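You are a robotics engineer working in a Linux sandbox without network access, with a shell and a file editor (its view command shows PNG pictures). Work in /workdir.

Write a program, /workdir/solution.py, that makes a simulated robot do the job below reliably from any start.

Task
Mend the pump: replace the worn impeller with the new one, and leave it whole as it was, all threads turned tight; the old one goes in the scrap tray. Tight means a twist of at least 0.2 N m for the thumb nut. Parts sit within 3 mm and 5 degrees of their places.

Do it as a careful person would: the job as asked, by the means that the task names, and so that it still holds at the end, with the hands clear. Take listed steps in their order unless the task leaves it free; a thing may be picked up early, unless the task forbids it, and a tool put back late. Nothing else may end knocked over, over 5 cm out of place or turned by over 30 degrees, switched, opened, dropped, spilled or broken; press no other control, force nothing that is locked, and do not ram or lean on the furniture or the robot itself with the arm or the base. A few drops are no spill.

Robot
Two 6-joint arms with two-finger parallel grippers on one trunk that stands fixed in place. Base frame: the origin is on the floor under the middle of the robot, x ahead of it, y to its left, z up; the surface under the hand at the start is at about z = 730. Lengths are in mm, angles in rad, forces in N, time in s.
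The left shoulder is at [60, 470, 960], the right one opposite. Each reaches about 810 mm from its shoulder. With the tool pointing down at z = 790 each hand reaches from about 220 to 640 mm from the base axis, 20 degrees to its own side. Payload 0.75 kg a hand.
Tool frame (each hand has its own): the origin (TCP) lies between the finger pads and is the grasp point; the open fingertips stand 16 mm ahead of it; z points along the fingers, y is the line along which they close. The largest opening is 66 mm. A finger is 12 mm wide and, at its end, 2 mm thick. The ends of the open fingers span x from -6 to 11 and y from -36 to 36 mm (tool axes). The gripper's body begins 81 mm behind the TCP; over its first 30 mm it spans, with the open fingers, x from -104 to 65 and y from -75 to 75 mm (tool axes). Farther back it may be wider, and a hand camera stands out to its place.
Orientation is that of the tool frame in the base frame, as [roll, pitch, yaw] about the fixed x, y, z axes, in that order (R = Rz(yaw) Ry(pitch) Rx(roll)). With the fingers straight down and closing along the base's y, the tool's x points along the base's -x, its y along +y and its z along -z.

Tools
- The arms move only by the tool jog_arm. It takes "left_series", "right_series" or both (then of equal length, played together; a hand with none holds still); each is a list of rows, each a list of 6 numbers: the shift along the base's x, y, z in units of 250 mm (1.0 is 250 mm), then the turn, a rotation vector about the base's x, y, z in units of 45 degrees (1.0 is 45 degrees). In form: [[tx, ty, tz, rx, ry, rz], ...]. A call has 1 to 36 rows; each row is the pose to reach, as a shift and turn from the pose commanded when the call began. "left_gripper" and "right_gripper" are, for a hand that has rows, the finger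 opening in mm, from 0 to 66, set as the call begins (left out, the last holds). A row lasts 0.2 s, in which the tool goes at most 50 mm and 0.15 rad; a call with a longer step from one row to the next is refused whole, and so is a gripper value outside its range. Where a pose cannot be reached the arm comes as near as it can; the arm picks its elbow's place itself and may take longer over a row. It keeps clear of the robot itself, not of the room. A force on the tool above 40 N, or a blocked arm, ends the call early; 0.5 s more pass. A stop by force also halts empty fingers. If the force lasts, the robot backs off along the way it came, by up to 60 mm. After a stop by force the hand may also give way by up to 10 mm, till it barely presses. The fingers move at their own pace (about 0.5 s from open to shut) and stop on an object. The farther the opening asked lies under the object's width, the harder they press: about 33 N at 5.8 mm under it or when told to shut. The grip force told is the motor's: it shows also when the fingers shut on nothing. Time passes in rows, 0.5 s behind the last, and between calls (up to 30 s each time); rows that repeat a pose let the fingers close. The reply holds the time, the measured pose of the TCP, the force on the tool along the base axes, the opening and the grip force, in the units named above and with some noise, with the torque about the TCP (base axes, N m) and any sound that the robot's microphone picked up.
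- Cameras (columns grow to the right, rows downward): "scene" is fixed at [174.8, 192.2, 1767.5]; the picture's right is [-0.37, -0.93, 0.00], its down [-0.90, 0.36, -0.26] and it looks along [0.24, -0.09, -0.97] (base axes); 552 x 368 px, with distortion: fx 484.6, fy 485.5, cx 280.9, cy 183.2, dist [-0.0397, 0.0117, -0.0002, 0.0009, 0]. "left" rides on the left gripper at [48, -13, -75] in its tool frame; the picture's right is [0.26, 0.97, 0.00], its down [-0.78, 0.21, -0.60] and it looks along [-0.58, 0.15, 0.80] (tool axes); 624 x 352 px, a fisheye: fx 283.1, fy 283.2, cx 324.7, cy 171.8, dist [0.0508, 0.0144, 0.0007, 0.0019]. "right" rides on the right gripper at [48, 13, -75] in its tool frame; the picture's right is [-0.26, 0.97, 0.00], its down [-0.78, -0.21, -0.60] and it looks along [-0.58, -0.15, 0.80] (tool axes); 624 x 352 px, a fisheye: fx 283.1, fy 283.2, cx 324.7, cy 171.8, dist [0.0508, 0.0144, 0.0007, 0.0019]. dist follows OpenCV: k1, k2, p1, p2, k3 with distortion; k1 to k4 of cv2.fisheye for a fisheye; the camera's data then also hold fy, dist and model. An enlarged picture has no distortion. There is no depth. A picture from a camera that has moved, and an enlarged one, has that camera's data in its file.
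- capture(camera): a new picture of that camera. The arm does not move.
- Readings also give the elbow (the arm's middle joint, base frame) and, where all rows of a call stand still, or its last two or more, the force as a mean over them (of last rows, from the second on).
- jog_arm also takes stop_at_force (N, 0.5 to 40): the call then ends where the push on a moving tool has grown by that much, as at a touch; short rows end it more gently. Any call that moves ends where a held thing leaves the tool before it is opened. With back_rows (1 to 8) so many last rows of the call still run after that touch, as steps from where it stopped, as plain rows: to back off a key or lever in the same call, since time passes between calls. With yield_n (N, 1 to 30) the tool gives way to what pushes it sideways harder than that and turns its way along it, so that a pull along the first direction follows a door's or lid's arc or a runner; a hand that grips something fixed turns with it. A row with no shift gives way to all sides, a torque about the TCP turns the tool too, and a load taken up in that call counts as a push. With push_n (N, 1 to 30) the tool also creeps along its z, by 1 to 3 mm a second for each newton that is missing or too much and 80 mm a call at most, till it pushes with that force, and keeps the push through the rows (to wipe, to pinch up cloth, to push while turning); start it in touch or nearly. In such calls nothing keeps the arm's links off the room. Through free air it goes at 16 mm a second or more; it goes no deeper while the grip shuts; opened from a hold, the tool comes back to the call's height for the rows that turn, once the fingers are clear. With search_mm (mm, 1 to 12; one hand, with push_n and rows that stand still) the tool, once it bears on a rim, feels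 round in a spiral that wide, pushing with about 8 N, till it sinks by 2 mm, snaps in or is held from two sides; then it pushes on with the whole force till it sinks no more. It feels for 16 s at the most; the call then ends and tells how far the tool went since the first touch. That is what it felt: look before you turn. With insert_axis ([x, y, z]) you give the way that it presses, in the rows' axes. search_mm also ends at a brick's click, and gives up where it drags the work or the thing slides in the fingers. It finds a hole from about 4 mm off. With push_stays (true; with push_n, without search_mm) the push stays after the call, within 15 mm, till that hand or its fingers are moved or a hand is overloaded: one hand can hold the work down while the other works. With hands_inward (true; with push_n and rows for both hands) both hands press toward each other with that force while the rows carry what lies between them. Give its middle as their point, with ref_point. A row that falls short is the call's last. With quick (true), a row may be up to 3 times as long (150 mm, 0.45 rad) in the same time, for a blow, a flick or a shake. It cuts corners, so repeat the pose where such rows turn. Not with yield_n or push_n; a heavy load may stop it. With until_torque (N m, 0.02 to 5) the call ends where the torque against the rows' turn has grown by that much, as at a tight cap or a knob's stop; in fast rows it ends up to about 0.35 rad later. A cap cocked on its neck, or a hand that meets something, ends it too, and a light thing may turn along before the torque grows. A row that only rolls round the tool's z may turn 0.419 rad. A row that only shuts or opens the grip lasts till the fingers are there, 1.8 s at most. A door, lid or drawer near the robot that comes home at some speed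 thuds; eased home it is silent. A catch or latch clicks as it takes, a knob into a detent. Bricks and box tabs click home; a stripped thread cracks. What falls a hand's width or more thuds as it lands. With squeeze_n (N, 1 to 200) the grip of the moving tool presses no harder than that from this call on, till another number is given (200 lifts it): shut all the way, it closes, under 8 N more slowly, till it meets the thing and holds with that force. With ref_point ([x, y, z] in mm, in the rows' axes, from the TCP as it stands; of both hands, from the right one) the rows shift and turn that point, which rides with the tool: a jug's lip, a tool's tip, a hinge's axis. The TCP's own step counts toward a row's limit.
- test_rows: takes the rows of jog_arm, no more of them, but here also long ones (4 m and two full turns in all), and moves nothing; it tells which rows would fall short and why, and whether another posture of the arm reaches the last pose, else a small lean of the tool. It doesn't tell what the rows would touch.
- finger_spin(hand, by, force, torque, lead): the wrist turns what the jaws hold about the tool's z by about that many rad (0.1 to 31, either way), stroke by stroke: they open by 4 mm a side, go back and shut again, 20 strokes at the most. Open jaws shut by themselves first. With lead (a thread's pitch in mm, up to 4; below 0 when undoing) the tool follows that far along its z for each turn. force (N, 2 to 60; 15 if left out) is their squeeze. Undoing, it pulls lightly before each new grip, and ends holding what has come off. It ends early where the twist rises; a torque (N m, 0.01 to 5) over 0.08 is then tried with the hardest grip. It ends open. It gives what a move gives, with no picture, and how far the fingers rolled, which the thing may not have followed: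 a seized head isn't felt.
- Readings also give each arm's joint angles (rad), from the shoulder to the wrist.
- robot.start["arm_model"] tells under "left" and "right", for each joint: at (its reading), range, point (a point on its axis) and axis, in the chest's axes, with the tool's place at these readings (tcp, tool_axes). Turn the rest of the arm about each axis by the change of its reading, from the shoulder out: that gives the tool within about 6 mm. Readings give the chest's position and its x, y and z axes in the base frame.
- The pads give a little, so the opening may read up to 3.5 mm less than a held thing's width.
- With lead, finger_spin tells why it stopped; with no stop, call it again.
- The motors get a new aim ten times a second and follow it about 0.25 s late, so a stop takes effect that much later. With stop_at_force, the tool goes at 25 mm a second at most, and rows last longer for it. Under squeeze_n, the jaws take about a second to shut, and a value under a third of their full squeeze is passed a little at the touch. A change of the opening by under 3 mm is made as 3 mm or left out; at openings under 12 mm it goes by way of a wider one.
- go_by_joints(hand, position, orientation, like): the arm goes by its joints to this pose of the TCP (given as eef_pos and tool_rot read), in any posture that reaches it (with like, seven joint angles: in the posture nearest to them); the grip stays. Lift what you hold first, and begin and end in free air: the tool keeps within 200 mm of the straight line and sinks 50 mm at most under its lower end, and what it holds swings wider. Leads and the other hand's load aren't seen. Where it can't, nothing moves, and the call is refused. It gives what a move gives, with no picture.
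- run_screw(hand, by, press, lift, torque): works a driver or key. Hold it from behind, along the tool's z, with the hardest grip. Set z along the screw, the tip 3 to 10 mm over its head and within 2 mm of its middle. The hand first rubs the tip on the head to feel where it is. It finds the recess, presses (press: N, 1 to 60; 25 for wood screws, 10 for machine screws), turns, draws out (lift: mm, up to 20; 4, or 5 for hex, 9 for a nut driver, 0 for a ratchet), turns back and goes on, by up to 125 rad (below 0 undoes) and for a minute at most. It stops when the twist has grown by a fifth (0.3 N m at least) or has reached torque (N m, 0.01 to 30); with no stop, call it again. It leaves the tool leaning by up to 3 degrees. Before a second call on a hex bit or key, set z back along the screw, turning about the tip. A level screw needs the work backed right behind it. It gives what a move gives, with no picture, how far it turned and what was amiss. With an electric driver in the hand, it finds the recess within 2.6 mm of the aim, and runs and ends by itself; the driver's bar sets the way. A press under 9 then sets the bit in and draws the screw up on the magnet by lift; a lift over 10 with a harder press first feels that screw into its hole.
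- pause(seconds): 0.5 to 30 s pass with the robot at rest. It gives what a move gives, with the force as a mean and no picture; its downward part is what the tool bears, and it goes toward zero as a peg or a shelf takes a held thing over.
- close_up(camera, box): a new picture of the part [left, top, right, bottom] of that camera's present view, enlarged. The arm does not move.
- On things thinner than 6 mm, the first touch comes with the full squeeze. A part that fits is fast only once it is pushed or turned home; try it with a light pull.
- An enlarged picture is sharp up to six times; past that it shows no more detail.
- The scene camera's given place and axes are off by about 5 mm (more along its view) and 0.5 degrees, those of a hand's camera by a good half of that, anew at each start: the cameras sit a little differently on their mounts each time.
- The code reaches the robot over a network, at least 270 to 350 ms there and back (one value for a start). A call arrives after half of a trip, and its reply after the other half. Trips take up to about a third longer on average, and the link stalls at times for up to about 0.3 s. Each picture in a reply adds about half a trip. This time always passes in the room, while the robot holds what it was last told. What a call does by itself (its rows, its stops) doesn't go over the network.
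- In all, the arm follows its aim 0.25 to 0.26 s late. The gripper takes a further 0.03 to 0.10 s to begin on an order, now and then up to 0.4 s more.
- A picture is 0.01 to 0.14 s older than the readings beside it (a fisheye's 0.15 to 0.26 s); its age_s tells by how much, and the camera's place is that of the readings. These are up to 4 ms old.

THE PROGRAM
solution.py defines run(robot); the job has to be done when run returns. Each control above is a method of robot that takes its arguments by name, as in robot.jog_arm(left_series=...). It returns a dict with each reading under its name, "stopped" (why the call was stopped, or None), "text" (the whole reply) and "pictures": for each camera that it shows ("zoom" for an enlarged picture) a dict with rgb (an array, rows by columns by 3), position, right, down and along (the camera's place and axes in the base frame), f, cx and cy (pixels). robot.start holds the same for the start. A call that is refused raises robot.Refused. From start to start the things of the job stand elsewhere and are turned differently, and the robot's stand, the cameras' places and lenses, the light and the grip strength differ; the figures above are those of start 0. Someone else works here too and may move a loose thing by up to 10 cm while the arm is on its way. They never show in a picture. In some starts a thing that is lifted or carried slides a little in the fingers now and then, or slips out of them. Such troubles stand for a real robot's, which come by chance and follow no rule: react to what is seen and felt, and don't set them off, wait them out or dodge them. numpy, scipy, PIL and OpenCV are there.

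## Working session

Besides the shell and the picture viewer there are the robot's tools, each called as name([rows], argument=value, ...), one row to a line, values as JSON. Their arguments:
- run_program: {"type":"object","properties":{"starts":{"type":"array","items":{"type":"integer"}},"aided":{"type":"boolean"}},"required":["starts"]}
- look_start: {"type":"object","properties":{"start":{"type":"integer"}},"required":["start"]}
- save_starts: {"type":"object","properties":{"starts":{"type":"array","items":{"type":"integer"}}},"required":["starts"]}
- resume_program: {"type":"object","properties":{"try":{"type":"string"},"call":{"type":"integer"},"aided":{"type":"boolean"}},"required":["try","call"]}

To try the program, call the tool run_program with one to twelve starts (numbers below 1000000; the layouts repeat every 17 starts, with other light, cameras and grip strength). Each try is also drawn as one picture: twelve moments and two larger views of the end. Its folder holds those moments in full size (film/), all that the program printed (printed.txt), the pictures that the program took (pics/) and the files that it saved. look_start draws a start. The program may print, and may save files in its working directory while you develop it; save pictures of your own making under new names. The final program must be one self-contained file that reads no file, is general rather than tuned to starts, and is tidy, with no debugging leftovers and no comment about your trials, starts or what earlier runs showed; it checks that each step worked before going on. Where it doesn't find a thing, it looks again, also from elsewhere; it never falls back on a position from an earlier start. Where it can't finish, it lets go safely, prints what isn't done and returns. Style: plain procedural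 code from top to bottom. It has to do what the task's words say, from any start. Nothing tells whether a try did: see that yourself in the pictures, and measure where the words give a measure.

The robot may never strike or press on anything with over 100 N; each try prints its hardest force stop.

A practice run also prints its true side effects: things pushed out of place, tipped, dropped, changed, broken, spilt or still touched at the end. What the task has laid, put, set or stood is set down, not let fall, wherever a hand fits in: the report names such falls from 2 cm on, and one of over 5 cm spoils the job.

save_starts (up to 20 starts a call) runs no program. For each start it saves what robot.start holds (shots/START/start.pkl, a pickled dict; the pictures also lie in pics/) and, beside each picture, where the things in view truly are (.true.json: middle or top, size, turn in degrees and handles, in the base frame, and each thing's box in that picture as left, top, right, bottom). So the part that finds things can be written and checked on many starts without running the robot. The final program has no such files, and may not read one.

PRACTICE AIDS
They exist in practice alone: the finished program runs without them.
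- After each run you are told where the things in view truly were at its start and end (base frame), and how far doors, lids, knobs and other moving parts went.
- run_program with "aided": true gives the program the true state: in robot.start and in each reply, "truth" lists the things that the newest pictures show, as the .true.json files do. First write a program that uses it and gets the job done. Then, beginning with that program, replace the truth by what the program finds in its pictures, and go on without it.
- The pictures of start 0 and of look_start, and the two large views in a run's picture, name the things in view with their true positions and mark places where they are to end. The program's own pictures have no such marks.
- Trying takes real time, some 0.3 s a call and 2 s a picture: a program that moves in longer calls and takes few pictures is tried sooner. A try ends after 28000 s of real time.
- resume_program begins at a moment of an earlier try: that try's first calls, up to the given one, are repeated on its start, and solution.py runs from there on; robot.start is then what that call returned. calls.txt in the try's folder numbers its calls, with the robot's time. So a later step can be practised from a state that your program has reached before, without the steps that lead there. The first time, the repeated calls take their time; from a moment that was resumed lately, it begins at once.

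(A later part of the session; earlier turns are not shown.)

```bash
cd /workdir && cat src/p1*.py src/p2*.py src/p3*.py
```

```text
"""Mends the coolant pump: opens it, swaps the impeller, and builds it up again.

Lengths are in mm and angles in rad. A pose is a 4 x 4 matrix. Things are found by fitting
the edges of simple solid models to the pictures; the same fits calibrate each arm.
"""
from types import SimpleNamespace as Record

import cv2
import numpy as np
from scipy.optimize import least_squares
from scipy.spatial import ConvexHull, cKDTree

UP = np.array([0.0, 0.0, 1.0])


def altered(record, **changes):
    return Record(**{**vars(record), **changes})


# ---------------------------------------------------------------- poses

def rotation(vector):
    return cv2.Rodrigues(np.array(vector, float))[0]


def rotation_vector(matrix):
    skew = np.array([matrix[2, 1] - matrix[1, 2], matrix[0, 2] - matrix[2, 0], matrix[1, 0] - matrix[0, 1]]) / 2
    return skew if np.trace(matrix) > 2.9999 else cv2.Rodrigues(np.array(matrix))[0].ravel()


def make_pose(position=(0, 0, 0), axes=np.eye(3)):
    pose = np.eye(4)
    pose[:3, :3], pose[:3, 3] = axes, position
    return pose


def upright(position, heading=0.0):
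    return make_pose(position, rotation(heading * UP))


def heading_of(pose):
    return np.arctan2(pose[1, 0] - pose[0, 1], pose[0, 0] + pose[1, 1])


def tilt_of(pose):
    return np.arccos(min(pose[2, 2], 1.0))


def inverse(pose):
    return make_pose(-pose[:3, 3] @ pose[:3, :3], pose[:3, :3].T)


def carried(pose, points):
    return np.asarray(points, float) @ pose[:3, :3].T + pose[:3, 3]


def nudged(pose, change):
    """The pose shifted by change[:3] and turned about its own origin by change[3:]."""
    return make_pose(pose[:3, 3] + change[:3], rotation(change[3:]) @ pose[:3, :3])


def raised(pose, height):
    return make_pose(pose[:3, 3] + height * UP, pose[:3, :3])


def difference(goal, pose):
    """The change that nudges pose into goal."""
    return np.r_[goal[:3, 3] - pose[:3, 3], rotation_vector(goal[:3, :3] @ pose[:3, :3].T)]


def length(vectors):
    return np.linalg.norm(vectors, axis=-1)


def unit(vectors):
    return vectors / (length(vectors)[..., None] + 1e-12)


def wrapped(angle):
    return (angle + np.pi) % (2 * np.pi) - np.pi


def circle(radius, count, first=0.0):
    angles = first + np.arange(count) * 2 * np.pi / count
    return radius * np.c_[np.cos(angles), np.sin(angles)]


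# ---------------------------------------------------------------- solids and rays

def tube(radius, low, high, colour, hole=0.0, at=(0, 0), edges=True, shade=0.6):
    """An upright tube or disc; shade says how bright its flank looks beside its top."""
    return Record(planes=None, radius=radius, low=low, high=high, hole=hole, at=np.array(at, float),
                  colour=colour, edges=edges, shade=shade)


def hull(points, colour=None):
    """A convex solid. One without a colour only hides what lies behind it."""
    planes = np.unique(ConvexHull(points).equations.round(5), axis=0)
    return Record(planes=planes, colour=colour, edges=False, shade=0.6)


def box(x, y, z, colour=None, edges=True):
    solid = hull([(a, b, c) for a in x for b in y for c in z], colour)
    solid.corners = np.array([(x[0], y[0]), (x[1], y[0]), (x[1], y[1]), (x[0], y[1])], float)
    solid.low, solid.high, solid.edges = z[0], z[1], edges and colour is not None
    return solid


def first_hit(solid, eye, rays):
    """How far each ray goes till it meets the solid, and whether it meets a level face."""
    with np.errstate(all="ignore"):
        if solid.planes is not None:
            slope = rays @ solid.planes[:, :3].T
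            reach = -(solid.planes[:, :3] @ eye + solid.planes[:, 3]) / slope
            entries = np.where(slope < 0, reach, -np.inf)
            enter, leave = entries.max(1), np.where(slope >= 0, reach, np.inf).min(1)
            level = np.abs(solid.planes[entries.argmax(1), 2]) > 0.9
        else:
            offset = eye[:2] - solid.at
            square, along = (rays[:, :2] ** 2).sum(1), rays[:, :2] @ offset
            outer, inner = (np.sqrt(along ** 2 - square * (offset @ offset - radius ** 2))
                            for radius in (solid.radius, solid.hole))
            faces = np.array([solid.low - eye[2], solid.high - eye[2]])[:, None] / rays[:, 2]
            enter = np.maximum(faces.min(0), (-along - outer) / square)
            leave = np.minimum(faces.max(0), (-along + outer) / square)
            enter = np.where(np.abs(enter * square + along) < inner, (-along + inner) / square, enter)
            level = enter == faces.min(0)
        return np.where((enter < leave) & (enter > 0), enter, np.inf), level


def cast(things, eye, rays):
    """The distance and the expected colour along each ray; NaN where the colour is unknown."""
    nearest, colours = np.full(len(rays), np.inf), np.full((len(rays), 3), np.nan)
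    for thing in things:
        local_eye, local_rays = carried(inverse(thing.pose), eye), rays @ thing.pose[:3, :3]
        for solid in thing.solids:
            distance, level = first_hit(solid, local_eye, local_rays)
            closer = distance < nearest
            nearest[closer] = distance[closer]
            colours[closer] = np.outer(np.where(level[closer], 1.0, solid.shade), solid.colour or [np.nan] * 3)
    return nearest, colours


def line_points(start, end, count):
    """Rows of a point on the line and the line's direction."""
    start, end = np.array(start, float), np.array(end, float)
    points = start + np.outer((np.arange(count) + 0.5) / count, end - start)
    return np.c_[points, np.tile(unit(end - start), (count, 1))]


def outline(solids, eye):
    """Rows of point and direction on all edges of the solids, and on their flanks as seen from the eye."""
    rows = []
    for solid in (solid for solid in solids if solid.edges):
        if solid.planes is not None:
            for start, end in zip(solid.corners, np.roll(solid.corners, -1, 0)):
                count = int(np.clip(length(end - start) / 3, 2, 30))
                rows += [line_points([*start, z], [*end, z], count) for z in (solid.low, solid.high)]
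            continue
        rims = [(solid.radius, solid.high), (solid.hole, solid.high)]
        if solid.high - solid.low > 0.5:
            rims += [(solid.radius, solid.low), (solid.hole, solid.low)]
        for radius, z in rims:
            if radius:
                ring = circle(1, 4 if radius < 2.5 else 20 if radius < 7 else 40 if radius < 22 else 72)
                level = np.ones(len(ring))
                rows.append(np.c_[solid.at + radius * ring, z * level, -ring[:, 1], ring[:, 0], 0 * level])
        view = eye[:2] - solid.at
        if length(view) > 1.05 * solid.radius and solid.high - solid.low > 5:
            for side in (1, -1):
                angle = np.arctan2(view[1], view[0]) + side * np.arccos(solid.radius / length(view))
                flank = solid.at + circle(solid.radius, 1, angle)[0]
                rows.append(line_points([*flank, solid.low], [*flank, solid.high], 6))
    return np.vstack(rows)


# ---------------------------------------------------------------- the things of the job

WOOD, GREEN, BRASS, GREY = (205, 175, 125), (45, 85, 68), (215, 160, 45), (180, 178, 180)
DARK, STEEL, MESH, RED = (55, 53, 55), (225, 222, 218), (150, 148, 142), (165, 40, 38)
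BROWN, SHADED_BRASS, BLUE = (105, 68, 45), (120, 88, 28), (88, 108, 135)
DULL_STEEL, SHADED_STEEL = (135, 130, 130), (95, 93, 93)
TABLE_TOP, BOARD_TOP = 730.0, 742.0
BOARD_ENDS = np.array([(-180, 140), (-400, 400)])
STUD_SPACING = 66.0
STUD_TOP = 120.0
SHAFT_TOP = 108.0
NUT_TIGHT, NUT_FREE = 108.0, 114.0


def make_thing(name, solids, radius, face, headings=1, shiny=False):
    """A thing's origin is the middle of its foot, and face the height of what shows most from above.

    headings says at how many turns, within half a circle, it has to be looked for.
    """
    return Record(name=name, solids=solids, radius=radius, face=face, headings=headings, shiny=shiny,
                  pose=None, seat=None, seated=False, heavy=False)


def make_part(thing, seat, entry, width, pinch, seated=True, heavy=False):
    """A part of the pump: its foot meets its guide at the height entry; it is gripped at the height pinch."""
    return altered(thing, seat=make_pose(seat), seated=seated, entry=entry, width=width, pinch=pinch, heavy=heavy)


def has_ears(thing):
    return thing.seat is not None and thing.headings > 1


def is_small(thing):
    return thing.radius < 30


def is_overturned(part):
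    return is_small(part) and tilt_of(part.pose) > 0.5


def middle_of(part):
    return carried(part.pose, part.face / 2 * UP)


def make_pump():
    solids = [box((-59.6, 59.6), (-79.5, 79.5), (0, 8.3), GREEN), tube(50, 8, 75, GREEN, edges=False),
              tube(55.8, 74, 98, GREEN, 46.2), tube(46.2, 74, 76, SHADED_STEEL, edges=False),
              tube(4, 76, SHAFT_TOP - 0.8, DULL_STEEL, edges=False, shade=0.9),
              tube(3.2, SHAFT_TOP - 0.1, SHAFT_TOP, STEEL),
              box((-68, -30), (-27, 27), (18, 62)), box((30, 82), (-44, -16), (74, 102)),
              box((55, 65), (-245, -235), (0, 16))]
    for side in (1, -1):
        solids += [box((-12, 12), (side * 50, side * 78), (84, 98), GREEN, False),
                   tube(3, 98, STUD_TOP - 0.8, DULL_STEEL, at=(0, side * STUD_SPACING), shade=0.9),
                   tube(2.1, STUD_TOP - 0.1, STUD_TOP, STEEL, at=(0, side * STUD_SPACING))]
        for end in (1, -1):
            solids += [tube(4.7, 8.3, 11.8, STEEL, at=(end * 48, side * 68)),
                       box((end * 43, end * 68), (side * 80.5, side * 88), (0, 12)),
                       box((end * 60.5, end * 68), (side * 62, side * 88), (0, 12))]
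    return make_thing("pump", solids, 75, 110, 8)


def make_impeller(name, colour, seated):
    solids = [tube(40, 0, 3, colour, 4.5), tube(10, 5, 22, colour, 4.5)]
    return make_part(make_thing(name, solids, 44, 5), (0, 0, 78), SHAFT_TOP, 20, 18.5, seated, heavy=True)


def make_cap():
    solids = [tube(9.05, 0, 12, STEEL), tube(7, 13.9, 14, STEEL)]
    return make_part(make_thing("hub cap", solids, 12, 12, shiny=True), (0, 0, 100), SHAFT_TOP, 18, 8)


def make_cover():
    solids = [tube(55.9, 0, 5.8, GREY, 15.1), tube(21.8, 5.8, 24, GREY, 15.1)]
    for side in (1, -1):
        solids += [box((-10.9, 10.9), (side * 53, side * 77.8), (0, 5.8), GREY)]
    return make_part(make_thing("cover", solids, 62, 6, 12), (0, 0, 98), STUD_TOP, 44, 16, heavy=True)


def make_strainer():
    solids = [tube(26.9, 4, 32.7, DARK), tube(25.6, 4, 34, DARK, edges=False),
              box((-10.9, 10.9), (-77.8, 77.8), (0, 4), DARK)]
    for spot in [(0, 0), *circle(7, 6, np.radians(30)), *circle(13.5, 12), *circle(20, 18, np.radians(10))]:
        solids.append(tube(2.04, 34, 34.1, MESH, at=spot))
    return make_part(make_thing("strainer", solids, 58, 20, 12), (0, 0, 104), STUD_TOP, 54, 20)


def make_nut(name, side):
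    solids = [tube(12.75, 6.6, 15.5, BRASS, shade=0.9), tube(7, 0, 6.6, BRASS, shade=0.9),
              tube(3.4, 15.5, 16, SHADED_BRASS), tube(3.4, -0.1, 0, SHADED_BRASS)]
    return make_part(make_thing(name, solids, 15, 16), (0, side * STUD_SPACING, NUT_TIGHT), STUD_TOP, 26, 11.5)


def make_tray():
    solids = [box((-58, 58), (-53, 53), (0, 4), RED, False)]
    for side in (1, -1):
        for x, y in (((-57, 57), (side * 56, side * 60)), ((side * 61, side * 65), (-52, 52))):
            solids += [box(x, y, (23, 25), RED), box(np.multiply(x, 0.95), np.multiply(y, 0.95), (0, 23), RED)]
    for solid in solids:
        solid.shade = 0.9
    return make_thing("scrap tray", solids, 75, 20, 8)


def make_fingers(width):
    solids = []
    for side in (1, -1):
        corners = [(-4, -1, 18), (11, -1, 18), (-4, 4, 18), (11, 4, 18), (-32, 4, -70), (28, 4, -70),
                   (-32, 36, -50), (28, 36, -50), (-32, 50, -80), (40, 50, -80), (40, 50, -45)]
        solids.append(hull([(x, side * (width / 2 + y), z) for x, y, z in corners]))
    return make_thing("fingers", solids, 0, 0)


def finger_edges(view, fingers, others):
    """The outline of the wide open fingers, which stand dark against what is behind them."""
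    lines = [((9.1, 35.86, 14), (17.1, 53.06, -26), 14), ((-1.8, 33.15, 14), (-17.25, 37.45, -29), 14),
             ((7.15, 33, 16), (0.45, 33, 16), 8)]
    rows = np.vstack([line_points(np.multiply(start, side), np.multiply(end, side), count)
                      for side in ((1, 1, 1), (1, -1, 1)) for start, end, count in lines])
    inside = np.c_[np.full(len(rows), 3), 37 * np.sign(rows[:, 1]), np.zeros(len(rows))]
    pixels, ahead, inside = (project(view, carried(fingers.pose, points))
                             for points in (rows[:, :3], rows[:, :3] + 0.1 * rows[:, 3:], inside))
    normals = unit(ahead - pixels) @ [[0, -1], [1, 0]]
    normals *= np.sign(((pixels - inside) * normals).sum(1))[:, None]
    return Record(points=rows[:, :3], normals=normals, steps=np.tile([1.0, 0, 0], (len(rows), 1)))


def make_plane(height, colour):
    return Record(solids=[box((-2000, 2000), (-2000, 2000), (-1, 0), colour, False)], pose=upright(height * UP))


def make_ground(pump_pose):
    """The table and the board round the pump; while the pump's place is unknown, board everywhere."""
    wide, low = (-2000, 2000), TABLE_TOP - BOARD_TOP
    if pump_pose is None:
        return make_plane(TABLE_TOP, WOOD)
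    return Record(solids=[box(wide, wide, (low - 1, low), BLUE, False), box(*BOARD_ENDS, (low, 0), WOOD, False)],
                  pose=pump_pose)


def ground_level(bench, thing, position):
    """The height at which the thing would stand at this position."""
    if bench.pump.pose is None or thing.name == "pump":
        return BOARD_TOP
    place = carried(inverse(bench.pump.pose), position)[:2]
    return TABLE_TOP if length(place - np.clip(place, *BOARD_ENDS.T)) > 0.7 * thing.radius else BOARD_TOP


def make_bench(robot):
    """The arms and all things of the job, as they are before it."""
    bench = Record(robot=robot, left=make_arm(robot, "left"), right=make_arm(robot, "right"), ground=make_ground(None),
                   pump=make_pump(), tray=make_tray(), cap=make_cap(), cover=make_cover(), strainer=make_strainer(),
                   worn=make_impeller("worn impeller", BROWN, True), new=make_impeller("new impeller", BRASS, False),
                   nuts=[make_nut("right thumb nut", -1), make_nut("left thumb nut", 1)])
    bench.arm, bench.missing = bench.left, None
    bench.parts = [bench.worn, bench.new, bench.cap, bench.cover, bench.strainer, *bench.nuts]
    return bench


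def shifted_solid(solid, offset):
    moved = altered(solid, low=solid.low + offset[2], high=solid.high + offset[2])
    if solid.planes is None:
        moved.at = solid.at + offset[:2]
    else:
        moved.corners = solid.corners + offset[:2]
        moved.planes = np.c_[solid.planes[:, :3], solid.planes[:, 3] - solid.planes[:, :3] @ offset]
    return moved


def assembly(bench, but=None):
    """The pump with the parts that now sit on it, as one thing."""
    solids = bench.pump.solids + [shifted_solid(solid, part.seat[:3, 3]) for part in bench.parts
                                  if part.seated and part is not but for solid in part.solids]
    return altered(bench.pump, solids=solids)


def others(bench, thing):
    """All things with a known place but this one."""
    loose = [other for other in [bench.tray, *bench.parts] if not other.seated]
    whole = [] if thing.name == "pump" else [assembly(bench, thing)]
    return [other for other in whole + loose if other.pose is not None and other.name != thing.name]


def put_pump(bench, pose):
    bench.pump.pose, bench.ground = pose, make_ground(pose)
    for part in bench.parts:
        if part.seated:
            part.pose = pose @ part.seat


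def top_points(thing):
    """Points round the top of each of the thing's solids."""
    rows = []
    for solid in thing.solids:
        if solid.planes is None:
            ring = solid.at + circle(solid.radius, 2 + int(solid.radius / 2))
        else:
            ring = np.linspace(solid.corners, np.roll(solid.corners, 1, 0), 8, endpoint=False).reshape(-1, 2)
        rows.append(np.c_[ring, np.full(len(ring), solid.high)])
    return carried(thing.pose, np.vstack(rows))
```

```bash
cd /workdir && cat src/p4*.py src/p5*.py
```

```text
# ---------------------------------------------------------------- pictures

TONE_MIX = np.array([[0.33, 0.33, 0.33], [0.9, 0, -0.9], [-0.75, 1.5, -0.75]])


def tone(colours):
    """Brightness and two hues, on a scale on which differences hardly depend on the light."""
    return np.log(colours + 20.0) @ TONE_MIX.T


def given_pose(picture):
    left, _, right = np.linalg.svd(np.array([picture["right"], picture["down"], picture["along"]]).T)
    return make_pose(picture["position"], left @ right)


def make_view(picture, pose, hiding=()):
    """A picture with its lens, the camera's pose and the things known to stand in the way."""
    grain = 1 if picture.get("model") else 2
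    image = cv2.GaussianBlur(picture["rgb"].astype(np.float32), (0, 0), 0.7 * grain)
    return Record(image=image, grain=grain, pose=pose, hiding=list(hiding), model=picture.get("model"),
                  focal=np.array([picture["f"], picture.get("fy", picture["f"])]),
                  middle=np.array([picture["cx"], picture["cy"]]), lens=np.array(picture.get("dist", [0.0] * 5)))


def project(view, points):
    local = carried(inverse(view.pose), points)
    if view.model == "fisheye":
        angle = np.arctan2(length(local[..., :2]), local[..., 2])
        flat = unit(local[..., :2]) * (angle * np.polyval([*view.lens[::-1], 1], angle ** 2))[..., None]
    else:
        flat = local[..., :2] / np.maximum(local[..., 2:], 1.0)
        square = np.minimum((flat ** 2).sum(-1, keepdims=True), 1.0)
        flat = flat * (1 + square * (view.lens[0] + square * view.lens[1]))
    return flat * view.focal + view.middle


def in_picture(view, pixels, margin=4):
    return ((pixels > margin) & (pixels < np.array(view.image.shape[1::-1]) - 1 - margin)).all(-1)


def sample(image, pixels):
    return cv2.remap(image, pixels.astype(np.float32), None, cv2.INTER_LINEAR, borderMode=cv2.BORDER_REPLICATE)


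def visible_edges(view, thing, others):
    """The thing's edge points that should show, each with its normal in the picture and its step in tone."""
    eye = view.pose[:3, 3]
    rows = outline(thing.solids, carried(inverse(thing.pose), eye))
    points, directions = carried(thing.pose, rows[:, :3]), rows[:, 3:] @ thing.pose[:3, :3].T
    pixels = project(view, points)
    normals = unit(project(view, points + 0.1 * directions) - pixels) @ [[0, -1], [1, 0]]
    aside = unit(np.cross(points - eye, directions))
    aside *= np.sign(((project(view, points + 0.1 * aside) - pixels) * normals).sum(1))[:, None]
    aside *= (1.5 * view.grain / view.focal[0] * length(points - eye))[:, None]
    rays = unit(np.vstack([points, points - aside, points + aside]) - eye)
    distance, colours = cast([thing, *others, *view.hiding], eye, rays)
    _, before, after = np.split(tone(colours), 3)
    keep = (in_picture(view, pixels) & (distance[:len(points)] > length(points - eye) - 3)
            & (length(np.cross(unit(points - eye), directions)) > 0.2))
    if not thing.shiny:
        keep &= length(after - before) > 0.3
    steps = np.nan_to_num(after - before) * (not thing.shiny)
    return Record(points=rows[keep, :3], normals=normals[keep], steps=steps[keep])


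def likeness(seen, expected):
    """From 0 to 1: how well steps in tone agree with the expected ones. Where zero is expected, any step does."""
    along = np.clip((seen * unit(expected)).sum(-1), 0, None)
    agreement = along ** 2 / (length(seen) + 1e-6) / (0.5 * length(expected) + 1e-6)
    return np.tanh(np.where(length(expected) > 0, agreement, length(seen) / 0.15))


def match_edges(view, pixels, edges, reach):
    """For each edge point the likeliest edge in the picture along its normal, and the trust in it."""
    offsets = np.arange(-reach - 2, reach + 2.01, 0.5)
    profile = sample(view.image, pixels[:, None] + view.grain * offsets[:, None] * edges.normals[:, None])
    tones = tone(profile)
    slope = length(profile[:, 4:-2] - profile[:, 2:-4])
    before, here, after = slope[:, :-2], slope[:, 1:-1], slope[:, 2:]
    offsets = offsets[4:-4]
    score = (likeness(tones[:, 7:-1] - tones[:, 1:-7], edges.steps[:, None])
             * ((here >= before) & (here > after)) * np.exp(-0.5 * (offsets / reach) ** 2))
    fine = offsets + 0.25 * np.clip((before - after) / np.minimum(before - 2 * here + after, -1e-6), -1, 1)
    best = np.arange(len(pixels)), score.argmax(1)
    return pixels + view.grain * fine[best][:, None] * edges.normals, np.where(score[best] > 0.15, score[best], 0)


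def best_shift(view, pixels, edges, reach):
    """The shift of the whole outline in the picture at which it fits best."""
    span = view.grain * np.arange(-reach, reach + 0.01, 1.5)
    shifts = np.stack(np.meshgrid(span, span), -1).reshape(-1, 2)
    few = slice(None, None, len(pixels) // 300 + 1)
    before, after = (tone(sample(view.image, (pixels + side * view.grain * edges.normals)[few, None] + shifts))
                     for side in (-2, 2))
    return shifts[likeness(after - before, edges.steps[few, None]).mean(0).argmax()]


def best_heading(view, thing, others):
    """The thing's pose, turned about its own axis to where most of its edges are found."""
    def merit(pose):
        edges = visible_edges(view, altered(thing, pose=pose), others)
        if len(edges.points) < 12:
            return -np.inf
        return (match_edges(view, project(view, carried(pose, edges.points)), edges, 2)[1] - 0.3).sum()

    return max((thing.pose @ upright([0, 0, 0], turn) for turn in 0.035 * np.arange(-45, 45)), key=merit)


def fit(view, thing, others, spread, reach=12, find_edges=visible_edges):
    """Fits the thing's pose to the view; spread says how far each of its six numbers may be off.

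    Gives the pose, its covariance, and the count and share of the expected edge points that were found.
    """
    change, prior = np.zeros(6), np.diag(np.array(spread, float) ** -2)
    trial = altered(thing)
    for stage, window in enumerate((6, 4, 2.5, 2) if reach else (3, 2)):
        edges = find_edges(view, trial, others)
        if len(edges.points) < 12:
            return Record(pose=thing.pose, share=0.0, count=0, expected=0)
        pixels = project(view, carried(trial.pose, edges.points))
        if reach and stage == 0:
            pixels += best_shift(view, pixels, edges, reach)
        targets, trust = match_edges(view, pixels, edges, window)

        def misses(guess):
            shown = project(view, carried(nudged(thing.pose, guess), edges.points))
            return ((shown - targets) * edges.normals).sum(1) / view.grain

        for step in range(8):
            miss = misses(change)
            slopes = np.array([(misses(change + probe) - miss) / probe.max()
                               for probe in np.diag([0.01] * 3 + [1e-4] * 3)])
            scale = max(0.5, 2 * (window + reach * (stage == 0)) * 0.55 ** step)
            weighted = slopes * trust / (1 + (miss / scale) ** 2) ** 2
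            information = weighted @ slopes.T + prior
            change = change - np.linalg.solve(information, weighted @ miss + prior @ change)
        trial.pose = nudged(thing.pose, change)
    play = 0.6 * view.focal[0] / view.grain / length(carried(trial.pose, edges.points) - view.pose[:3, 3])
    found = (trust > 0) & (np.abs(misses(change)) < np.clip(play, 1, 1.6))
    return Record(pose=trial.pose, covariance=np.linalg.inv(information), share=found.mean(), count=found.sum(),
                  expected=len(found))


def look_alikes(view, thing, ground, radius, headings):
    """Poses within radius of the thing's own where the view has its colours, the likeliest first."""
    eye, centre = view.pose[:3, 3], thing.pose[:3, 3]
    cell, half = thing.radius / 14, 19
    tile = min(radius, 0.2 * length(eye - centre))
    span = half + int(tile / cell) + 1
    steps = np.arange(-span, span + 1) * cell
    grid = np.stack([*np.meshgrid(steps, steps), np.full((len(steps),) * 2, thing.face)], -1)
    inner = slice(span - half, span + half + 1)
    image = cv2.GaussianBlur(view.image, (0, 0), 0.4 * cell * view.focal[0] / length(eye - centre))
    count = int(np.ceil((radius - tile) / (2 * tile)))
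    found = []
    for index in np.ndindex(2 * count + 1, 2 * count + 1):
        middle = centre + 2 * tile * np.array([index[0] - count, index[1] - count, 0])
        pixels, rays = project(view, middle + grid), unit(middle + grid - eye)
        shown = in_picture(view, pixels, 0)
        shown &= np.isinf(cast(view.hiding, eye, rays.reshape(-1, 3))[0]).reshape(shown.shape)
        if shown.sum() < 600:
            continue
        real = tone(sample(image, pixels)).astype(np.float32)
        real[~shown] = np.median(real[shown], 0)
        for heading in headings:
            trial = altered(thing, pose=upright(middle, heading))
            model = tone(cast([trial, ground], eye, rays[inner, inner].reshape(-1, 3))[1])
            model = np.nan_to_num(model - np.nanmean(model, 0)).astype(np.float32)
            model = cv2.GaussianBlur(model.reshape(2 * half + 1, -1, 3), (0, 0), 0.7)
            contrast = cv2.matchTemplate(real, model, cv2.TM_CCOEFF) / ((model ** 2).sum() + 1e-6)
            score = cv2.matchTemplate(real, model, cv2.TM_CCOEFF_NORMED) * np.clip(2 * contrast, 0, 1)
            row, column = np.unravel_index(score.argmax(), score.shape)
            found.append((score.max(), upright(middle + [steps[column + half], steps[row + half], 0], heading)))
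    return [pose for score, pose in sorted(found, key=lambda item: -item[0]) if score > 0.3]


# ---------------------------------------------------------------- arms

JOINTS = [0, 1, 3, 4, 5, 6]
WRIST_TO_TCP = 200.0
EASY_REACH, EASY_LADEN_REACH = 590.0, 566.0
FULL_REACH, FULL_LADEN_REACH = 598.0, 580.0


def read_pose(reply, side):
    roll, pitch, yaw = reply[side + "_tool_rot"]
    return make_pose(reply[side + "_eef_pos"], rotation([0, 0, yaw]) @ rotation([0, pitch, 0]) @ rotation([roll, 0, 0]))


def make_arm(robot, side):
    """An arm's model and state. offsets, shift and mount are what calibration finds."""
    model, sign = robot.start["arm_model"][side], 1 if side == "left" else -1
    chest = np.array(robot.start["chest position"])
    left, _, right = np.linalg.svd(np.array(model["tool_axes"]).T)
    tool, camera = read_pose(robot.start, side), given_pose(robot.start["pictures"][side])
    mount = make_pose([48.2, -12.7 * sign, -74.6], tool[:3, :3].T @ camera[:3, :3])
    arm = Record(robot=robot, side=side, sign=sign, zero=np.array(model["at"])[JOINTS],
                 points=np.array(model["point"])[JOINTS] + chest, axes=unit(np.array(model["axis"])[JOINTS]),
                 home=make_pose(model["tcp"] + chest, left @ right), given_mount=mount, mount=mount,
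                 camera_shift=camera[:3, 3] - (tool @ mount)[:3, 3], offsets=np.zeros(6), shift=np.zeros(3),
                 trim=np.zeros(6), lens=robot.start["pictures"][side], calibrated=False, held=None, grasp=None,
                 heard="")
    take_readings(arm, robot.start)
    arm.aim = arm.joints
    return arm


def forward(arm, joints):
    """The tool's pose at these joint angles, and its change with each of them."""
    pose, axes, points = np.eye(4), [], []
    for axis, point, angle in zip(arm.axes, arm.points, joints - arm.zero):
        axes.append(pose[:3, :3] @ axis)
        points.append(carried(pose, point))
        turn = rotation(axis * angle)
        pose = pose @ make_pose(point - turn @ point, turn)
    pose = pose @ arm.home
    return pose, np.c_[np.cross(axes, pose[:3, 3] - points), axes].T


def backward(arm, pose, joints):
    """The joint angles near the given ones that bring the tool nearest to the pose."""
    weights = np.array([1, 1, 1, 200, 200, 200])
    for _ in range(40):
        reached, slopes = forward(arm, joints)
        slopes = slopes * weights[:, None]
        step = np.linalg.solve(slopes.T @ slopes + np.eye(6), slopes.T @ (difference(pose, reached) * weights))
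        joints = joints + step * min(1.0, 0.3 / (np.abs(step).max() + 1e-12))
        if np.abs(step).max() < 1e-5:
            break
    return joints


def tool_pose(arm, joints=None):
    """Where the tool truly is at these joint readings, or at the present ones."""
    return make_pose(arm.shift) @ forward(arm, (arm.joints if joints is None else joints) + arm.offsets)[0]


def bearing(arm, position):
    away = position - arm.points[1] - arm.shift
    return np.arctan2(away[1], away[0])


def joints_for(arm, pose, near=None):
    """The joint readings at which the tool truly has the pose."""
    if near is None:
        outward = bearing(arm, pose[:3, 3])
        roll = wrapped(np.arctan2(-pose[1, 0], -pose[0, 0]) - outward)
        near = np.array([-arm.sign * outward, 0.4, 1.2, 0, 1.5, arm.sign * roll])
    return backward(arm, make_pose(-arm.shift) @ pose, near + arm.offsets) - arm.offsets


def hand_pose(position, heading, lean=0.0):
    """The tool pointing down, with the camera looking along heading and the fingers leant that way."""
    return make_pose(position, rotation(heading * UP) @ rotation([0, -lean, 0]) @ np.diag([-1.0, 1, -1]))


def needed_lean(arm, pose, reach):
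    """How far the tool has to lean outward about its TCP for the wrist to be within reach."""
    for lean in np.arange(0, 0.7, 0.005):
        if length(carried(leant(arm, pose, lean), -WRIST_TO_TCP * UP) - arm.shift - arm.points[1]) <= reach:
            break
    return lean


def leant(arm, pose, lean):
    outward = bearing(arm, pose[:3, 3])
    return nudged(pose, lean * np.array([0, 0, 0, np.sin(outward), -np.cos(outward), 0]))


def take_readings(arm, reply):
    side = arm.side
    arm.joints = backward(arm, read_pose(reply, side), np.array(reply[side + "_joint angles"])[JOINTS])
    arm.force, arm.torque = np.array(reply[side + "_ft_force"]), np.array(reply[side + "_torque"])
    arm.width, arm.squeeze = reply[side + "_grip_width"], reply[side + "_grip_force"]
    arm.heard += reply.get("heard") or ""
    if arm.held:
        arm.held.pose = tool_pose(arm) @ arm.grasp


def holds(arm, part):
    return abs(arm.width + 1.0 - part.width) < 3 and arm.squeeze > 10


def is_laden(arm):
    return arm.held is not None and arm.held.heavy


def lead(arm, joints, way=0.0):
    """How far the aim has to lie from the joints to bear their sag and to move them the given way."""
    reach = length((forward(arm, joints)[0][:3, 3] - arm.points[1])[:2])
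    sag = np.array([0, -0.051 * reach, -6.5, 0, 0, 0]) + is_laden(arm) * np.array([0, -0.009 * reach, -2, 0, 0, 0])
    friction = np.array([2.3, 8 + 0.027 * reach, 5.5, 2.3, 4.5, 2.5])
    return arm.trim + (sag + way * friction) / 1000


def anchor(arm):
    """Sets the robot's aim to a known pose, at which the arm stays where it is."""
    arm.aim = arm.joints + lead(arm, arm.joints)
    pose = forward(arm, arm.aim)[0]
    angles = [np.arctan2(pose[2, 1], pose[2, 2]), -np.arcsin(pose[2, 0]), np.arctan2(pose[1, 0], pose[0, 0])]
    try:
        take_readings(arm, arm.robot.go_by_joints(hand=arm.side, position=pose[:3, 3].tolist(),
                                                  orientation=[float(angle) for angle in angles]))
    except arm.robot.Refused:
        arm.aim = arm.joints


def send(arm, changes, aim, opening=None, **options):
    """One call whose rows are these changes of pose, and which ends at the aim. Tells if a torque stopped it."""
    options[arm.side + "_series"] = (np.array(changes) / ([250] * 3 + [np.pi / 4] * 3)).tolist()
    if opening is not None:
        options[arm.side + "_gripper"] = float(np.clip(opening, 0, 66))
    reply = arm.robot.jog_arm(**options)
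    take_readings(arm, reply)
    arm.aim = aim
    stop = reply["stopped"] or ("out of reach" if "out of reach" in reply["text"] else "")
    if stop:
        anchor(arm)
    if arm.held and not holds(arm, arm.held):
        raise RuntimeError("the %s slipped out of the fingers" % arm.held.name)
    if stop and "torque grew" not in stop:
        raise RuntimeError("the %s arm fell short: %s" % (arm.side, stop))
    return bool(stop)


def play(arm, aims, opening=None):
    start, changes, turn = forward(arm, arm.aim)[0], [], np.zeros(3)
    for aim in aims:
        change = difference(forward(arm, aim)[0], start)
        turn = min((change[3:], change[3:] - 2 * np.pi * unit(change[3:])), key=lambda way: length(way - turn))
        changes.append(np.r_[change[:3], turn])
    send(arm, changes, aims[-1], opening)


def follow(arm, path, opening=None):
    """Moves through joint readings, leading each joint by its sag and friction. Tells which way each last went.

    The shoulder of an outstretched arm has little strength to spare, so it is raised only slowly.
    """
    aims, passed, way = [], arm.joints, np.zeros(6)
    for joints in path:
        moving = np.abs(joints - passed) > 0.0004
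        way, passed = np.where(moving, np.sign(joints - passed), way), np.where(moving, joints, passed)
        aims.append(joints + lead(arm, joints, way))
    aims += [aims[-1], passed + lead(arm, passed)]
    rows = [arm.aim]
    for aim in aims:
        step = difference(forward(arm, aim)[0], forward(arm, rows[-1])[0])
        strain = (rows[-1][1] - aim[1]) / 0.02 if aim[2] < 1.0 else 0
        count = int(max(length(step[:3]) / 48, length(step[3:]) / 0.145, strain))
        rows += list(np.linspace(rows[-1], aim, count + 2)[1:])
    for first in range(1, len(rows), 30):
        play(arm, rows[first:first + 30], opening)
    return way


def straight_path(arm, goal, step):
    """Joint readings that take the tool along a straight line to the goal, easing off at the end."""
    start, end = tool_pose(arm)[:3, 3], joints_for(arm, goal)
    turned = np.abs(end - arm.joints)
    rows = max(length(goal[:3, 3] - start) / step, (turned[0] + turned[3] + turned[5]) / 0.13, turned.max() / 0.1)
    rows = int(np.ceil(rows + 1e-6))
    shares = np.arange(1, rows + 1) / rows
    if rows > 1 and step > 10:
        shares = np.r_[0.4 / rows, shares[:-1], 1 - 0.3 / rows, 1]
    path = []
    for share in shares:
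        joints = arm.joints + share * (end - arm.joints)
        pose = make_pose(start + share * (goal[:3, 3] - start), tool_pose(arm, joints)[:3, :3])
        path.append(joints_for(arm, pose, joints))
    return path


def move(arm, goal, step=35.0, opening=None, free=True):
    """Moves the tool straight to the goal by step mm a row. In free air what it misses by trims the aim."""
    lean = needed_lean(arm, goal, FULL_LADEN_REACH if is_laden(arm) else FULL_REACH)
    path = straight_path(arm, leant(arm, goal, lean), step)
    way = follow(arm, path, opening)
    if free:
        arm.trim += 0.2 * np.abs(way) * np.clip(path[-1] - arm.joints, -0.01, 0.01)


def settle(arm, goal, tolerance=0.6):
    """Brings the tool exactly to a goal close by, sparing the shoulder, whose friction is the largest."""
    weights, costs = np.array([1, 1, 0.6, 60, 60, 60]), np.diag([5.0, 200, 20, 5, 5, 5])
    for _ in range(4):
        miss = difference(goal, tool_pose(arm))
        if length(miss[:2]) < tolerance and abs(miss[2]) < 2 * tolerance and length(miss[3:]) < 0.012:
            return
        slopes = forward(arm, arm.joints + arm.offsets)[1] * weights[:, None]
        step = np.linalg.solve(slopes.T @ slopes + costs ** 2, slopes.T @ (miss * weights))
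        if abs(step[1]) < 0.0015:
            slopes[:, 1] = 0
            step = np.linalg.solve(slopes.T @ slopes + costs ** 2, slopes.T @ (miss * weights))
        target = arm.joints + step
        way = follow(arm, [target])
        arm.trim += 0.2 * np.abs(way) * np.clip(target - arm.joints, -0.004, 0.004)


def set_fingers(arm, opening, rows=3):
    send(arm, np.zeros((rows, 6)), arm.aim, opening)


def roll(arm, end, opening=None, step=0.41, **options):
    """Sets the fingers, waits for them, and turns the last joint alone to the angle end, by step a row."""
    angle = end - arm.aim[5]
    axis = forward(arm, arm.aim)[1][3:, 5]
    shares = np.r_[np.zeros(0 if opening is None else 3), np.linspace(0, 1, int(abs(angle) / step) + 2)[1:]]
    return send(arm, np.outer(shares, np.r_[0, 0, 0, angle * axis]), np.r_[arm.aim[:5], end], opening, **options)
```

```bash
cd /workdir && cat src/p6*.py src/p8*.py
```

```text
# ---------------------------------------------------------------- looking and calibrating

FREE = (40, 40, 40, 0.2, 0.2, 0.2)
STANDING = (20, 20, 0.7, 0.002, 0.002, 0.1)
HALF_HIDDEN = (2, 2, 0.7, 0.002, 0.002, 0.02)
FROM_AFAR = (20, 20, 5, 0.005, 0.005, 0.2)
TIPPED = (20, 20, 8, 0.3, 0.3, 0.2)
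IN_HAND = (1.5, 1.5, 1.5, 0.01, 0.01, 0.03)
SLID = (5, 5, 5, 0.12, 0.12, 0.1)
TRAVEL_HEIGHT = BOARD_TOP + 182


def hand_view(arm, picture):
    """The view of a picture of the arm's camera; its given place also tells the joints' newest readings."""
    tool = make_pose(-arm.camera_shift) @ given_pose(picture) @ inverse(arm.given_mount)
    arm.joints = backward(arm, tool, arm.joints)
    fingers = make_fingers(arm.width)
    fingers.pose = tool_pose(arm)
    if arm.held:
        arm.held.pose = fingers.pose @ arm.grasp
    return make_view(picture, fingers.pose @ arm.mount, [fingers])


def look(arm):
    return hand_view(arm, arm.robot.capture(camera=arm.side)["pictures"][arm.side])


def enlarge(robot, camera, view, thing):
    """An enlarged picture of the thing and of what is round it."""
    middle = carried(thing.pose, thing.face * UP)
    limits = np.array(view.image.shape[1::-1])
    half = view.focal[0] * (1.3 * thing.radius + 28) / length(middle - view.pose[:3, 3])
    size = int(np.clip(2 * half, 70, limits.min()))
    corner = np.clip(project(view, middle) - size / 2, 0, limits - size).astype(int).tolist()
    return robot.close_up(camera=camera, box=corner + [edge + size for edge in corner])["pictures"]["zoom"]


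def look_closely(arm, thing):
    if not is_small(thing):
        return look(arm)
    lens = make_view(arm.lens, tool_pose(arm) @ arm.mount)
    return hand_view(arm, enlarge(arm.robot, arm.side, lens, thing))


def scene_view(picture):
    return make_view(picture, given_pose(picture))


def best_fit(view, bench, thing, poses, spread, enough=0.7):
    """The best of the fits that begin at these poses. The round body of a part with ears fits at any heading."""
    best, known = Record(pose=thing.pose, share=0.0, count=0, expected=0), [bench.ground, *others(bench, thing)]
    for pose in poses:
        result = fit(view, altered(thing, pose=pose), known, spread)
        if result.share > best.share:
            best = result
        if best.share > enough:
            break
    if has_ears(thing) and spread[5] >= 0.1 and best.share > 0.3:
        turned = altered(thing, pose=best_heading(view, altered(thing, pose=best.pose), known))
        best = max(best, fit(view, turned, known, spread), key=lambda result: 3 * result.count - result.expected)
    return best


def is_found(thing, result):
    enough = 0.75 if thing.shiny else 0.4 if thing.name == "pump" else 0.5
    return result.share > enough and result.count > 25


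def fallen_poses(part):
    """How a part may lie at its place: tipped any way or, if it is small, on its head or side."""
    tilts = [(0, 0), *circle(0.25, 4), *circle(0.6, 6)]
    if is_small(part):
        tilts += [(np.pi, 0), *circle(np.pi / 2, 10), *circle(2.7, 5)]
    standing = upright(middle_of(part), heading_of(part.pose))
    return [nudged(standing, [0, 0, 0, *tilt, 0]) @ make_pose(-part.face / 2 * UP) for tilt in tilts]


def identify(view, bench, thing, spread):
    """Fits a thing that stands about at its pose or, if it is a part, one that has fallen there."""
    turns = (0, 0.13, -0.13, np.pi / 2) if thing.headings > 1 and spread is FROM_AFAR else (0,)
    poses = [thing.pose @ upright([0, 0, 0], turn) for turn in turns]
    result = best_fit(view, bench, thing, poses, TIPPED if tilt_of(thing.pose) > 0.01 else spread)
    enough = 0.86 if is_small(thing) else 0.66
    if thing.seat is not None and result.share < enough:
        fallen = best_fit(view, bench, thing, fallen_poses(thing), TIPPED, enough + 0.04)
        if fallen.share > result.share + 0.12:
            return fallen
    return result


def note_pose(bench, thing, pose):
    """Notes where the thing is. If it is nearly upright it stands, at the nearer of its two like headings."""
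    if tilt_of(pose) < 0.06:
        last = 0.0 if thing.pose is None else heading_of(thing.pose)
        pose = upright(pose[:3, 3], last + wrapped(2 * (heading_of(pose) - last)) / 2)
    if thing.name == "pump":
        put_pump(bench, pose)
    else:
        thing.pose = pose


def sight(arm, bench, thing):
    """Fits the thing, or the pump if it sits on that, where it is thought to be. Tells whether it is there."""
    thing = assembly(bench) if thing.seated or thing is bench.pump else thing
    result = identify(look_closely(arm, thing), bench, thing, HALF_HIDDEN if arm.held else STANDING)
    if arm.held and result.count < 70:
        return result.expected < 40 or result.share > 0.3
    if is_found(thing, result):
        note_pose(bench, thing, result.pose)
    return is_found(thing, result)


def guesses(bench, thing, view, centre, radius):
    """Poses within radius of centre at which the view shows the thing's like.

    On the ground, what is known to stand there is left out; higher up, the thing is seen against the dark pump.
    """
    on_ground = centre[2] == BOARD_TOP
    if on_ground:
        known, ground = [other for other in others(bench, thing) if other is not bench.tray], bench.ground
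    else:
        known, ground = [nut for nut in bench.nuts if nut is not thing], make_plane(centre[2], GREEN)
    headings = np.arange(thing.headings) * np.pi / thing.headings
    trial = altered(thing, pose=upright(centre))
    for pose in look_alikes(altered(view, hiding=view.hiding + known), trial, ground, radius, headings)[:3]:
        level = ground_level(bench, thing, pose[:3, 3]) if on_ground else centre[2]
        ray = pose[:3, 3] - view.pose[:3, 3]
        yield nudged(pose, [*ray * (level - centre[2]) / ray[2], 0, 0, 0])


def spot(bench, thing, poses, closer_view):
    """Makes sure in a closer view of each pose whether the thing is there. Gives its pose, or None."""
    for pose in poses:
        trial = altered(thing, pose=pose)
        result = identify(closer_view(trial), bench, trial, FROM_AFAR)
        if is_found(thing, result):
            return result.pose


def spot_from_afar(bench, thing):
    view = scene_view(bench.robot.capture(camera="scene")["pictures"]["scene"])
    pose = spot(bench, thing, guesses(bench, thing, view, np.array([430, 50, BOARD_TOP]), 420),
                lambda trial: scene_view(enlarge(bench.robot, "scene", view, trial)))
    if pose is not None:
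        note_pose(bench, thing, upright([*pose[:2, 3], ground_level(bench, thing, pose[:3, 3])], heading_of(pose)))
    return pose is not None


def spot_from_hand(arm, bench, thing, place, turn):
    """Looks for the thing round the place, from above and from the side given by turn. A part may lie on the pump."""
    def poses():
        near_pump = thing.seat is not None and length(place - bench.pump.pose[:2, 3]) < 200
        if near_pump:
            yield bench.pump.pose @ thing.seat
        yield from guesses(bench, thing, view, np.r_[place, BOARD_TOP], 150)
        if near_pump:
            for height in (thing.entry, thing.entry - 11, thing.seat[2, 3], 8, 85, 135):
                yield from guesses(bench, thing, view, carried(bench.pump.pose, height * UP), 90)

    heading = bearing(arm, np.r_[place, 0]) + turn
    lift(arm)
    move(arm, hand_pose([*(place - circle(60, 1, heading)[0]), TRAVEL_HEIGHT + 40], heading),
         opening=None if arm.held else 66)
    view = look(arm)
    pose = spot(bench, thing, poses(), lambda trial: look_closely(arm, trial) if is_small(thing) else view)
    if pose is not None:
        note_pose(bench, thing, pose)
    return pose is not None


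def search(bench, thing):
    """Looks for a thing round its last place, then with the scene camera, then with each hand all over the table."""
    thing = assembly(bench) if thing.seated or thing is bench.pump else thing
    if thing.pose is not None:
        if any(spot_from_hand(bench.arm, bench, thing, thing.pose[:2, 3], turn) for turn in (0, 1.0, -1.0)):
            return
    rest(bench.arm)
    if spot_from_afar(bench, thing):
        return
    swing_arms(bench, 1.0)
    found = spot_from_afar(bench, thing)
    swing_arms(bench, -1.0)
    if found:
        return
    for arm in (bench.left, bench.right):
        found = any(spot_from_hand(arm, bench, thing, np.array([x, arm.sign * y]), 0)
                    for x, y in [(380, 470), (520, 420), (520, 230), (360, 230), (380, 60)])
        rest(arm)
        if found:
            return
    raise RuntimeError("the %s is not to be found" % thing.name)


def lift(arm):
    """Takes the hand straight up to where it clears everything."""
    here = tool_pose(arm)
    if here[2, 3] < TRAVEL_HEIGHT - 8:
        move(arm, raised(here, TRAVEL_HEIGHT - here[2, 3]), 25)


def rest(arm):
    """Takes the hand up and aside, out of the way of the other arm and of the scene camera."""
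    pose = hand_pose(arm.points[1] + [270, arm.sign * 130, 50], arm.sign * 0.45)
    if length(difference(pose, tool_pose(arm))) > 30:
        lift(arm)
        move(arm, pose, 45)


def swing_arms(bench, angle):
    """Turns both resting arms outward about their first joints."""
    for arm in (bench.left, bench.right):
        follow(arm, np.linspace(arm.joints, arm.joints - [angle, 0, 0, 0, 0, 0], 12)[1:])


def solve_calibration(arm, bench, sightings, mount, mount_spread):
    """Finds the joints' offsets, the arm's shift and the camera's mount that explain the sightings of the pump."""
    spread = np.r_[np.full(6, 0.05), np.full(3, 15.0), mount_spread]

    def misses(guess):
        arm.offsets, arm.shift, arm.mount = guess[:6], guess[6:9], nudged(mount, guess[9:])
        rows = [guess / spread]
        for joints, seen, covariance in sightings:
            noise = np.linalg.cholesky(covariance + np.diag([0.2] * 3 + [0.0015] * 3) ** 2)
            miss = difference(tool_pose(arm, joints) @ arm.mount @ seen, bench.pump.pose)
            rows.append(np.linalg.solve(noise, miss))
        return np.concatenate(rows)

    misses(least_squares(misses, np.zeros(15), x_scale=spread, loss="soft_l1", f_scale=2.0).x)


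def sight_pump(view, bench):
    """Fits the pump to a view whose direction may still be off by several degrees."""
    whole, eye = assembly(bench), view.pose[:3, 3]
    result = best_fit(view, bench, whole, [whole.pose], FREE)
    if result.share > 0.7:
        return result
    poses = [whole.pose]
    for pose in look_alikes(view, whole, bench.ground, 60, heading_of(whole.pose) + np.array([0, 0.08, -0.08]))[:4]:
        expected, seen = (unit(place[:3, 3] + whole.face * UP - eye) for place in (whole.pose, pose))
        swing = make_pose(eye, rotation(np.cross(expected, seen))) @ make_pose(-eye)
        poses += [swing @ make_pose(whole.pose[:3, 3], pose[:3, :3]), pose]
    return best_fit(view, bench, whole, poses, FREE)


def stations(arm, bench):
    """Hand poses from which the camera sees the pump in several different ways."""
    centre = bench.pump.pose[:3, 3]
    outward = bearing(arm, centre)
    beyond = length((centre - arm.points[1])[:2]) - 600
    poses = []
    for back, height, turn, lean in [(90, 250, 0, 0.1), (40, 200, 1.3, 0), (40, 200, -1.3, 0), (140, 190, 0, 0.4),
                                     (50, 190, 0.5, 0), (60, 220, -0.5, 0), (100, 230, 0.8, 0.2)]:
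        if beyond > 0:
            back, turn, lean = back + beyond, 0.4 * turn, lean + 0.1 + beyond / 500
        pose = hand_pose(centre + [*circle(-back, 1, outward)[0], height], outward + turn)
        poses.append(leant(arm, pose, lean))
    return poses


def calibrate(arm, bench):
    """Looks at the pump from several poses, and at the fingers, to learn where the hand truly is."""
    sightings, brightest = [], 0
    for pose in stations(arm, bench):
        move(arm, pose, opening=66)
        view = look(arm)
        brightest = np.maximum(brightest, view.image)
        result = sight_pump(view, bench)
        if result.share > 0.55 and result.count > 100:
            sightings.append((arm.joints, inverse(view.pose) @ result.pose, result.covariance))
            solve_calibration(arm, bench, sightings, arm.given_mount, [2.5] * 3 + [0.005] * 3)
        if len(sightings) == 4:
            break
    view.image, view.pose = brightest, arm.given_mount
    fingers = max((fit(view, Record(pose=make_pose(depth * UP)), [], [4] * 3 + [0.005] * 3, 20, finger_edges)
                   for depth in (0, -3, 3, -6, 6)), key=lambda result: result.share)
    if len(sightings) < 2 or fingers.share < 0.75:
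        bench.missing = bench.pump
        raise RuntimeError("the %s hand's camera could not be calibrated" % arm.side)
    solve_calibration(arm, bench, sightings, inverse(fingers.pose) @ arm.given_mount, [0.25] * 3 + [0.003] * 3)
    arm.calibrated = True


def take_over(bench, arm):
    """Gets the other arm out of the way, and this one ready."""
    rest(bench.right if arm is bench.left else bench.left)
    bench.arm = arm
    if not arm.calibrated:
        calibrate(arm, bench)


# ---------------------------------------------------------------- the steps of the job

def survey(bench):
    """Finds the things of the job and calibrates the left arm, which does the fine work."""
    for arm in (bench.right, bench.left):
        anchor(arm)
        rest(arm)
    for thing in (bench.pump, bench.tray, bench.new):
        if thing.pose is None:
            search(bench, thing)
    take_over(bench, bench.left)


def take_off(bench, part, wish):
    """Takes a part off the pump and stands it on the board."""
    if bench.left.held or part.pose[2, 3] > BOARD_TOP + 20:
        park(bench.left, bench, part, wish, [bench.left])


def take_off_nut(bench, nut, wish):
    if not bench.left.held and is_near_seat(bench, nut):
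        nut.seated = True
        undo(bench.left, bench, nut)
    take_off(bench, nut, wish)


def scrap(bench):
    """Lays the worn impeller in the middle of the tray."""
    tray, worn = bench.tray, bench.worn
    arm = better_arm(bench, tray)

    def over_tray():
        return hand_pose(tray.pose[:3, 3], bearing(arm, tray.pose[:3, 3]))

    def in_tray(back=0.0):
        pose = putting_pose(arm, bench, carried(tray.pose, 4 * UP))
        return nudged(pose, [*back * pose[:2, 0], 0, 0, 0, 0])

    make_handy(arm, bench, worn)
    approach(arm, bench, tray, over_tray, 150)
    pick(arm, bench, worn, tray.pose)
    approach(arm, bench, tray, lambda: in_tray(20), 65)
    move(arm, raised(in_tray(), 50))
    set_down(arm, bench, carried(tray.pose, 4 * UP))
    approach(arm, bench, tray, over_tray, 130)
    place = carried(inverse(tray.pose), worn.pose[:3, 3])
    if length(place[:2]) > 25 or place[2] > 9 or tilt_of(worn.pose) > 0.06:
        raise RuntimeError("the worn impeller is not well in the tray")


def install(bench, part):
    """Takes a part from the board and puts it on its seat."""
    arm = bench.left

    def over_seat():
        seat = bench.pump.pose @ part.seat
        heading = bearing(arm, seat[:3, 3]) + best_turn(arm, part, seat)
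        return pinch_pose(carried(seat, part.pinch * UP), heading, lean_for(arm, seat, part.heavy))

    if not part.seated:
        make_handy(arm, bench, part)
        if not is_small(part):
            approach(arm, bench, bench.pump, over_seat, 65)
        pick(arm, bench, part, bench.pump.pose @ part.seat)
        arm.heard = ""
        goal = insert(arm, bench)
        if part is bench.cap:
            press_home(arm, goal)
        part.seated = True
        release(arm, min(part.width + 9, 66))
        put_pump(bench, bench.pump.pose)
    else:
        travel(arm, bench, raised(over_seat(), HOVER), 66)
    if not is_on_seat(arm, bench, part):
        part.seated = False
        raise RuntimeError("the %s is not on its seat" % part.name)


def fasten(bench, nut):
    """Puts a thumb nut on its stud and turns it tight."""
    if not nut.seated:
        install(bench, nut)
    tighten(bench.left, bench, nut)
    if not is_on_seat(bench.left, bench, nut):
        raise RuntimeError("the %s is tight but not down" % nut.name)


def recover(bench):
    """Frees the hand after a mishap, and looks for what has fallen or was moved."""
    arm = bench.arm
    if arm.held and not holds(arm, arm.held):
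        bench.missing, arm.held = arm.held, None
        bench.missing.pose = upright([*bench.missing.pose[:2, 3], BOARD_TOP], heading_of(bench.missing.pose))
    if not arm.held:
        set_fingers(arm, np.clip(arm.width + 8, NUT_OPEN, 66))
    if tool_pose(arm)[2, 3] < TRAVEL_HEIGHT - 20:
        move(arm, raised(tool_pose(arm), 20), 5, free=False)
    lift(arm)
    if bench.missing:
        search(bench, bench.missing)
        if bench.missing.pose[2, 3] > BOARD_TOP + 50:
            sight(arm, bench, bench.pump)
        bench.missing = None


def attempt(bench, step, *arguments):
    """Does a step, and after a mishap does it again. Tells whether it got done."""
    for mishaps in range(8):
        try:
            if mishaps:
                recover(bench)
            step(bench, *arguments)
            return True
        except (RuntimeError, bench.robot.Refused) as trouble:
            print("Trouble: %s." % trouble)
    return False


def withdraw(bench):
    """Puts down what is still held and takes both hands away."""
    arm = bench.arm
    if arm.held:
        park(arm, bench, arm.held, HANDOVER, [arm])
    rest(arm)


def run(robot):
    bench = make_bench(robot)
    right_nut, left_nut = bench.nuts
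    steps = [("find the pump, the tray and the new impeller", survey),
             ("take off the right thumb nut", take_off_nut, right_nut, (-70, 180)),
             ("take off the left thumb nut", take_off_nut, left_nut, (0, 180)),
             ("take off the strainer", take_off, bench.strainer, (-80, 305)),
             ("take off the cover", take_off, bench.cover, (50, 305)),
             ("pull off the hub cap", take_off, bench.cap, (70, 180)),
             ("lay the worn impeller in the scrap tray", scrap),
             ("fit the new impeller", install, bench.new),
             ("press on the hub cap", install, bench.cap),
             ("fit the cover", install, bench.cover),
             ("fit the strainer", install, bench.strainer),
             ("tighten the right thumb nut", fasten, right_nut),
             ("tighten the left thumb nut", fasten, left_nut)]
    while steps and attempt(bench, *steps[0][1:]):
        steps.pop(0)
    bench.missing = None
    if not attempt(bench, withdraw):
        print("The hands could not be taken clear.")
    print("Not done: %s." % "; ".join(step[0] for step in steps) if steps else "The pump is mended.")
```

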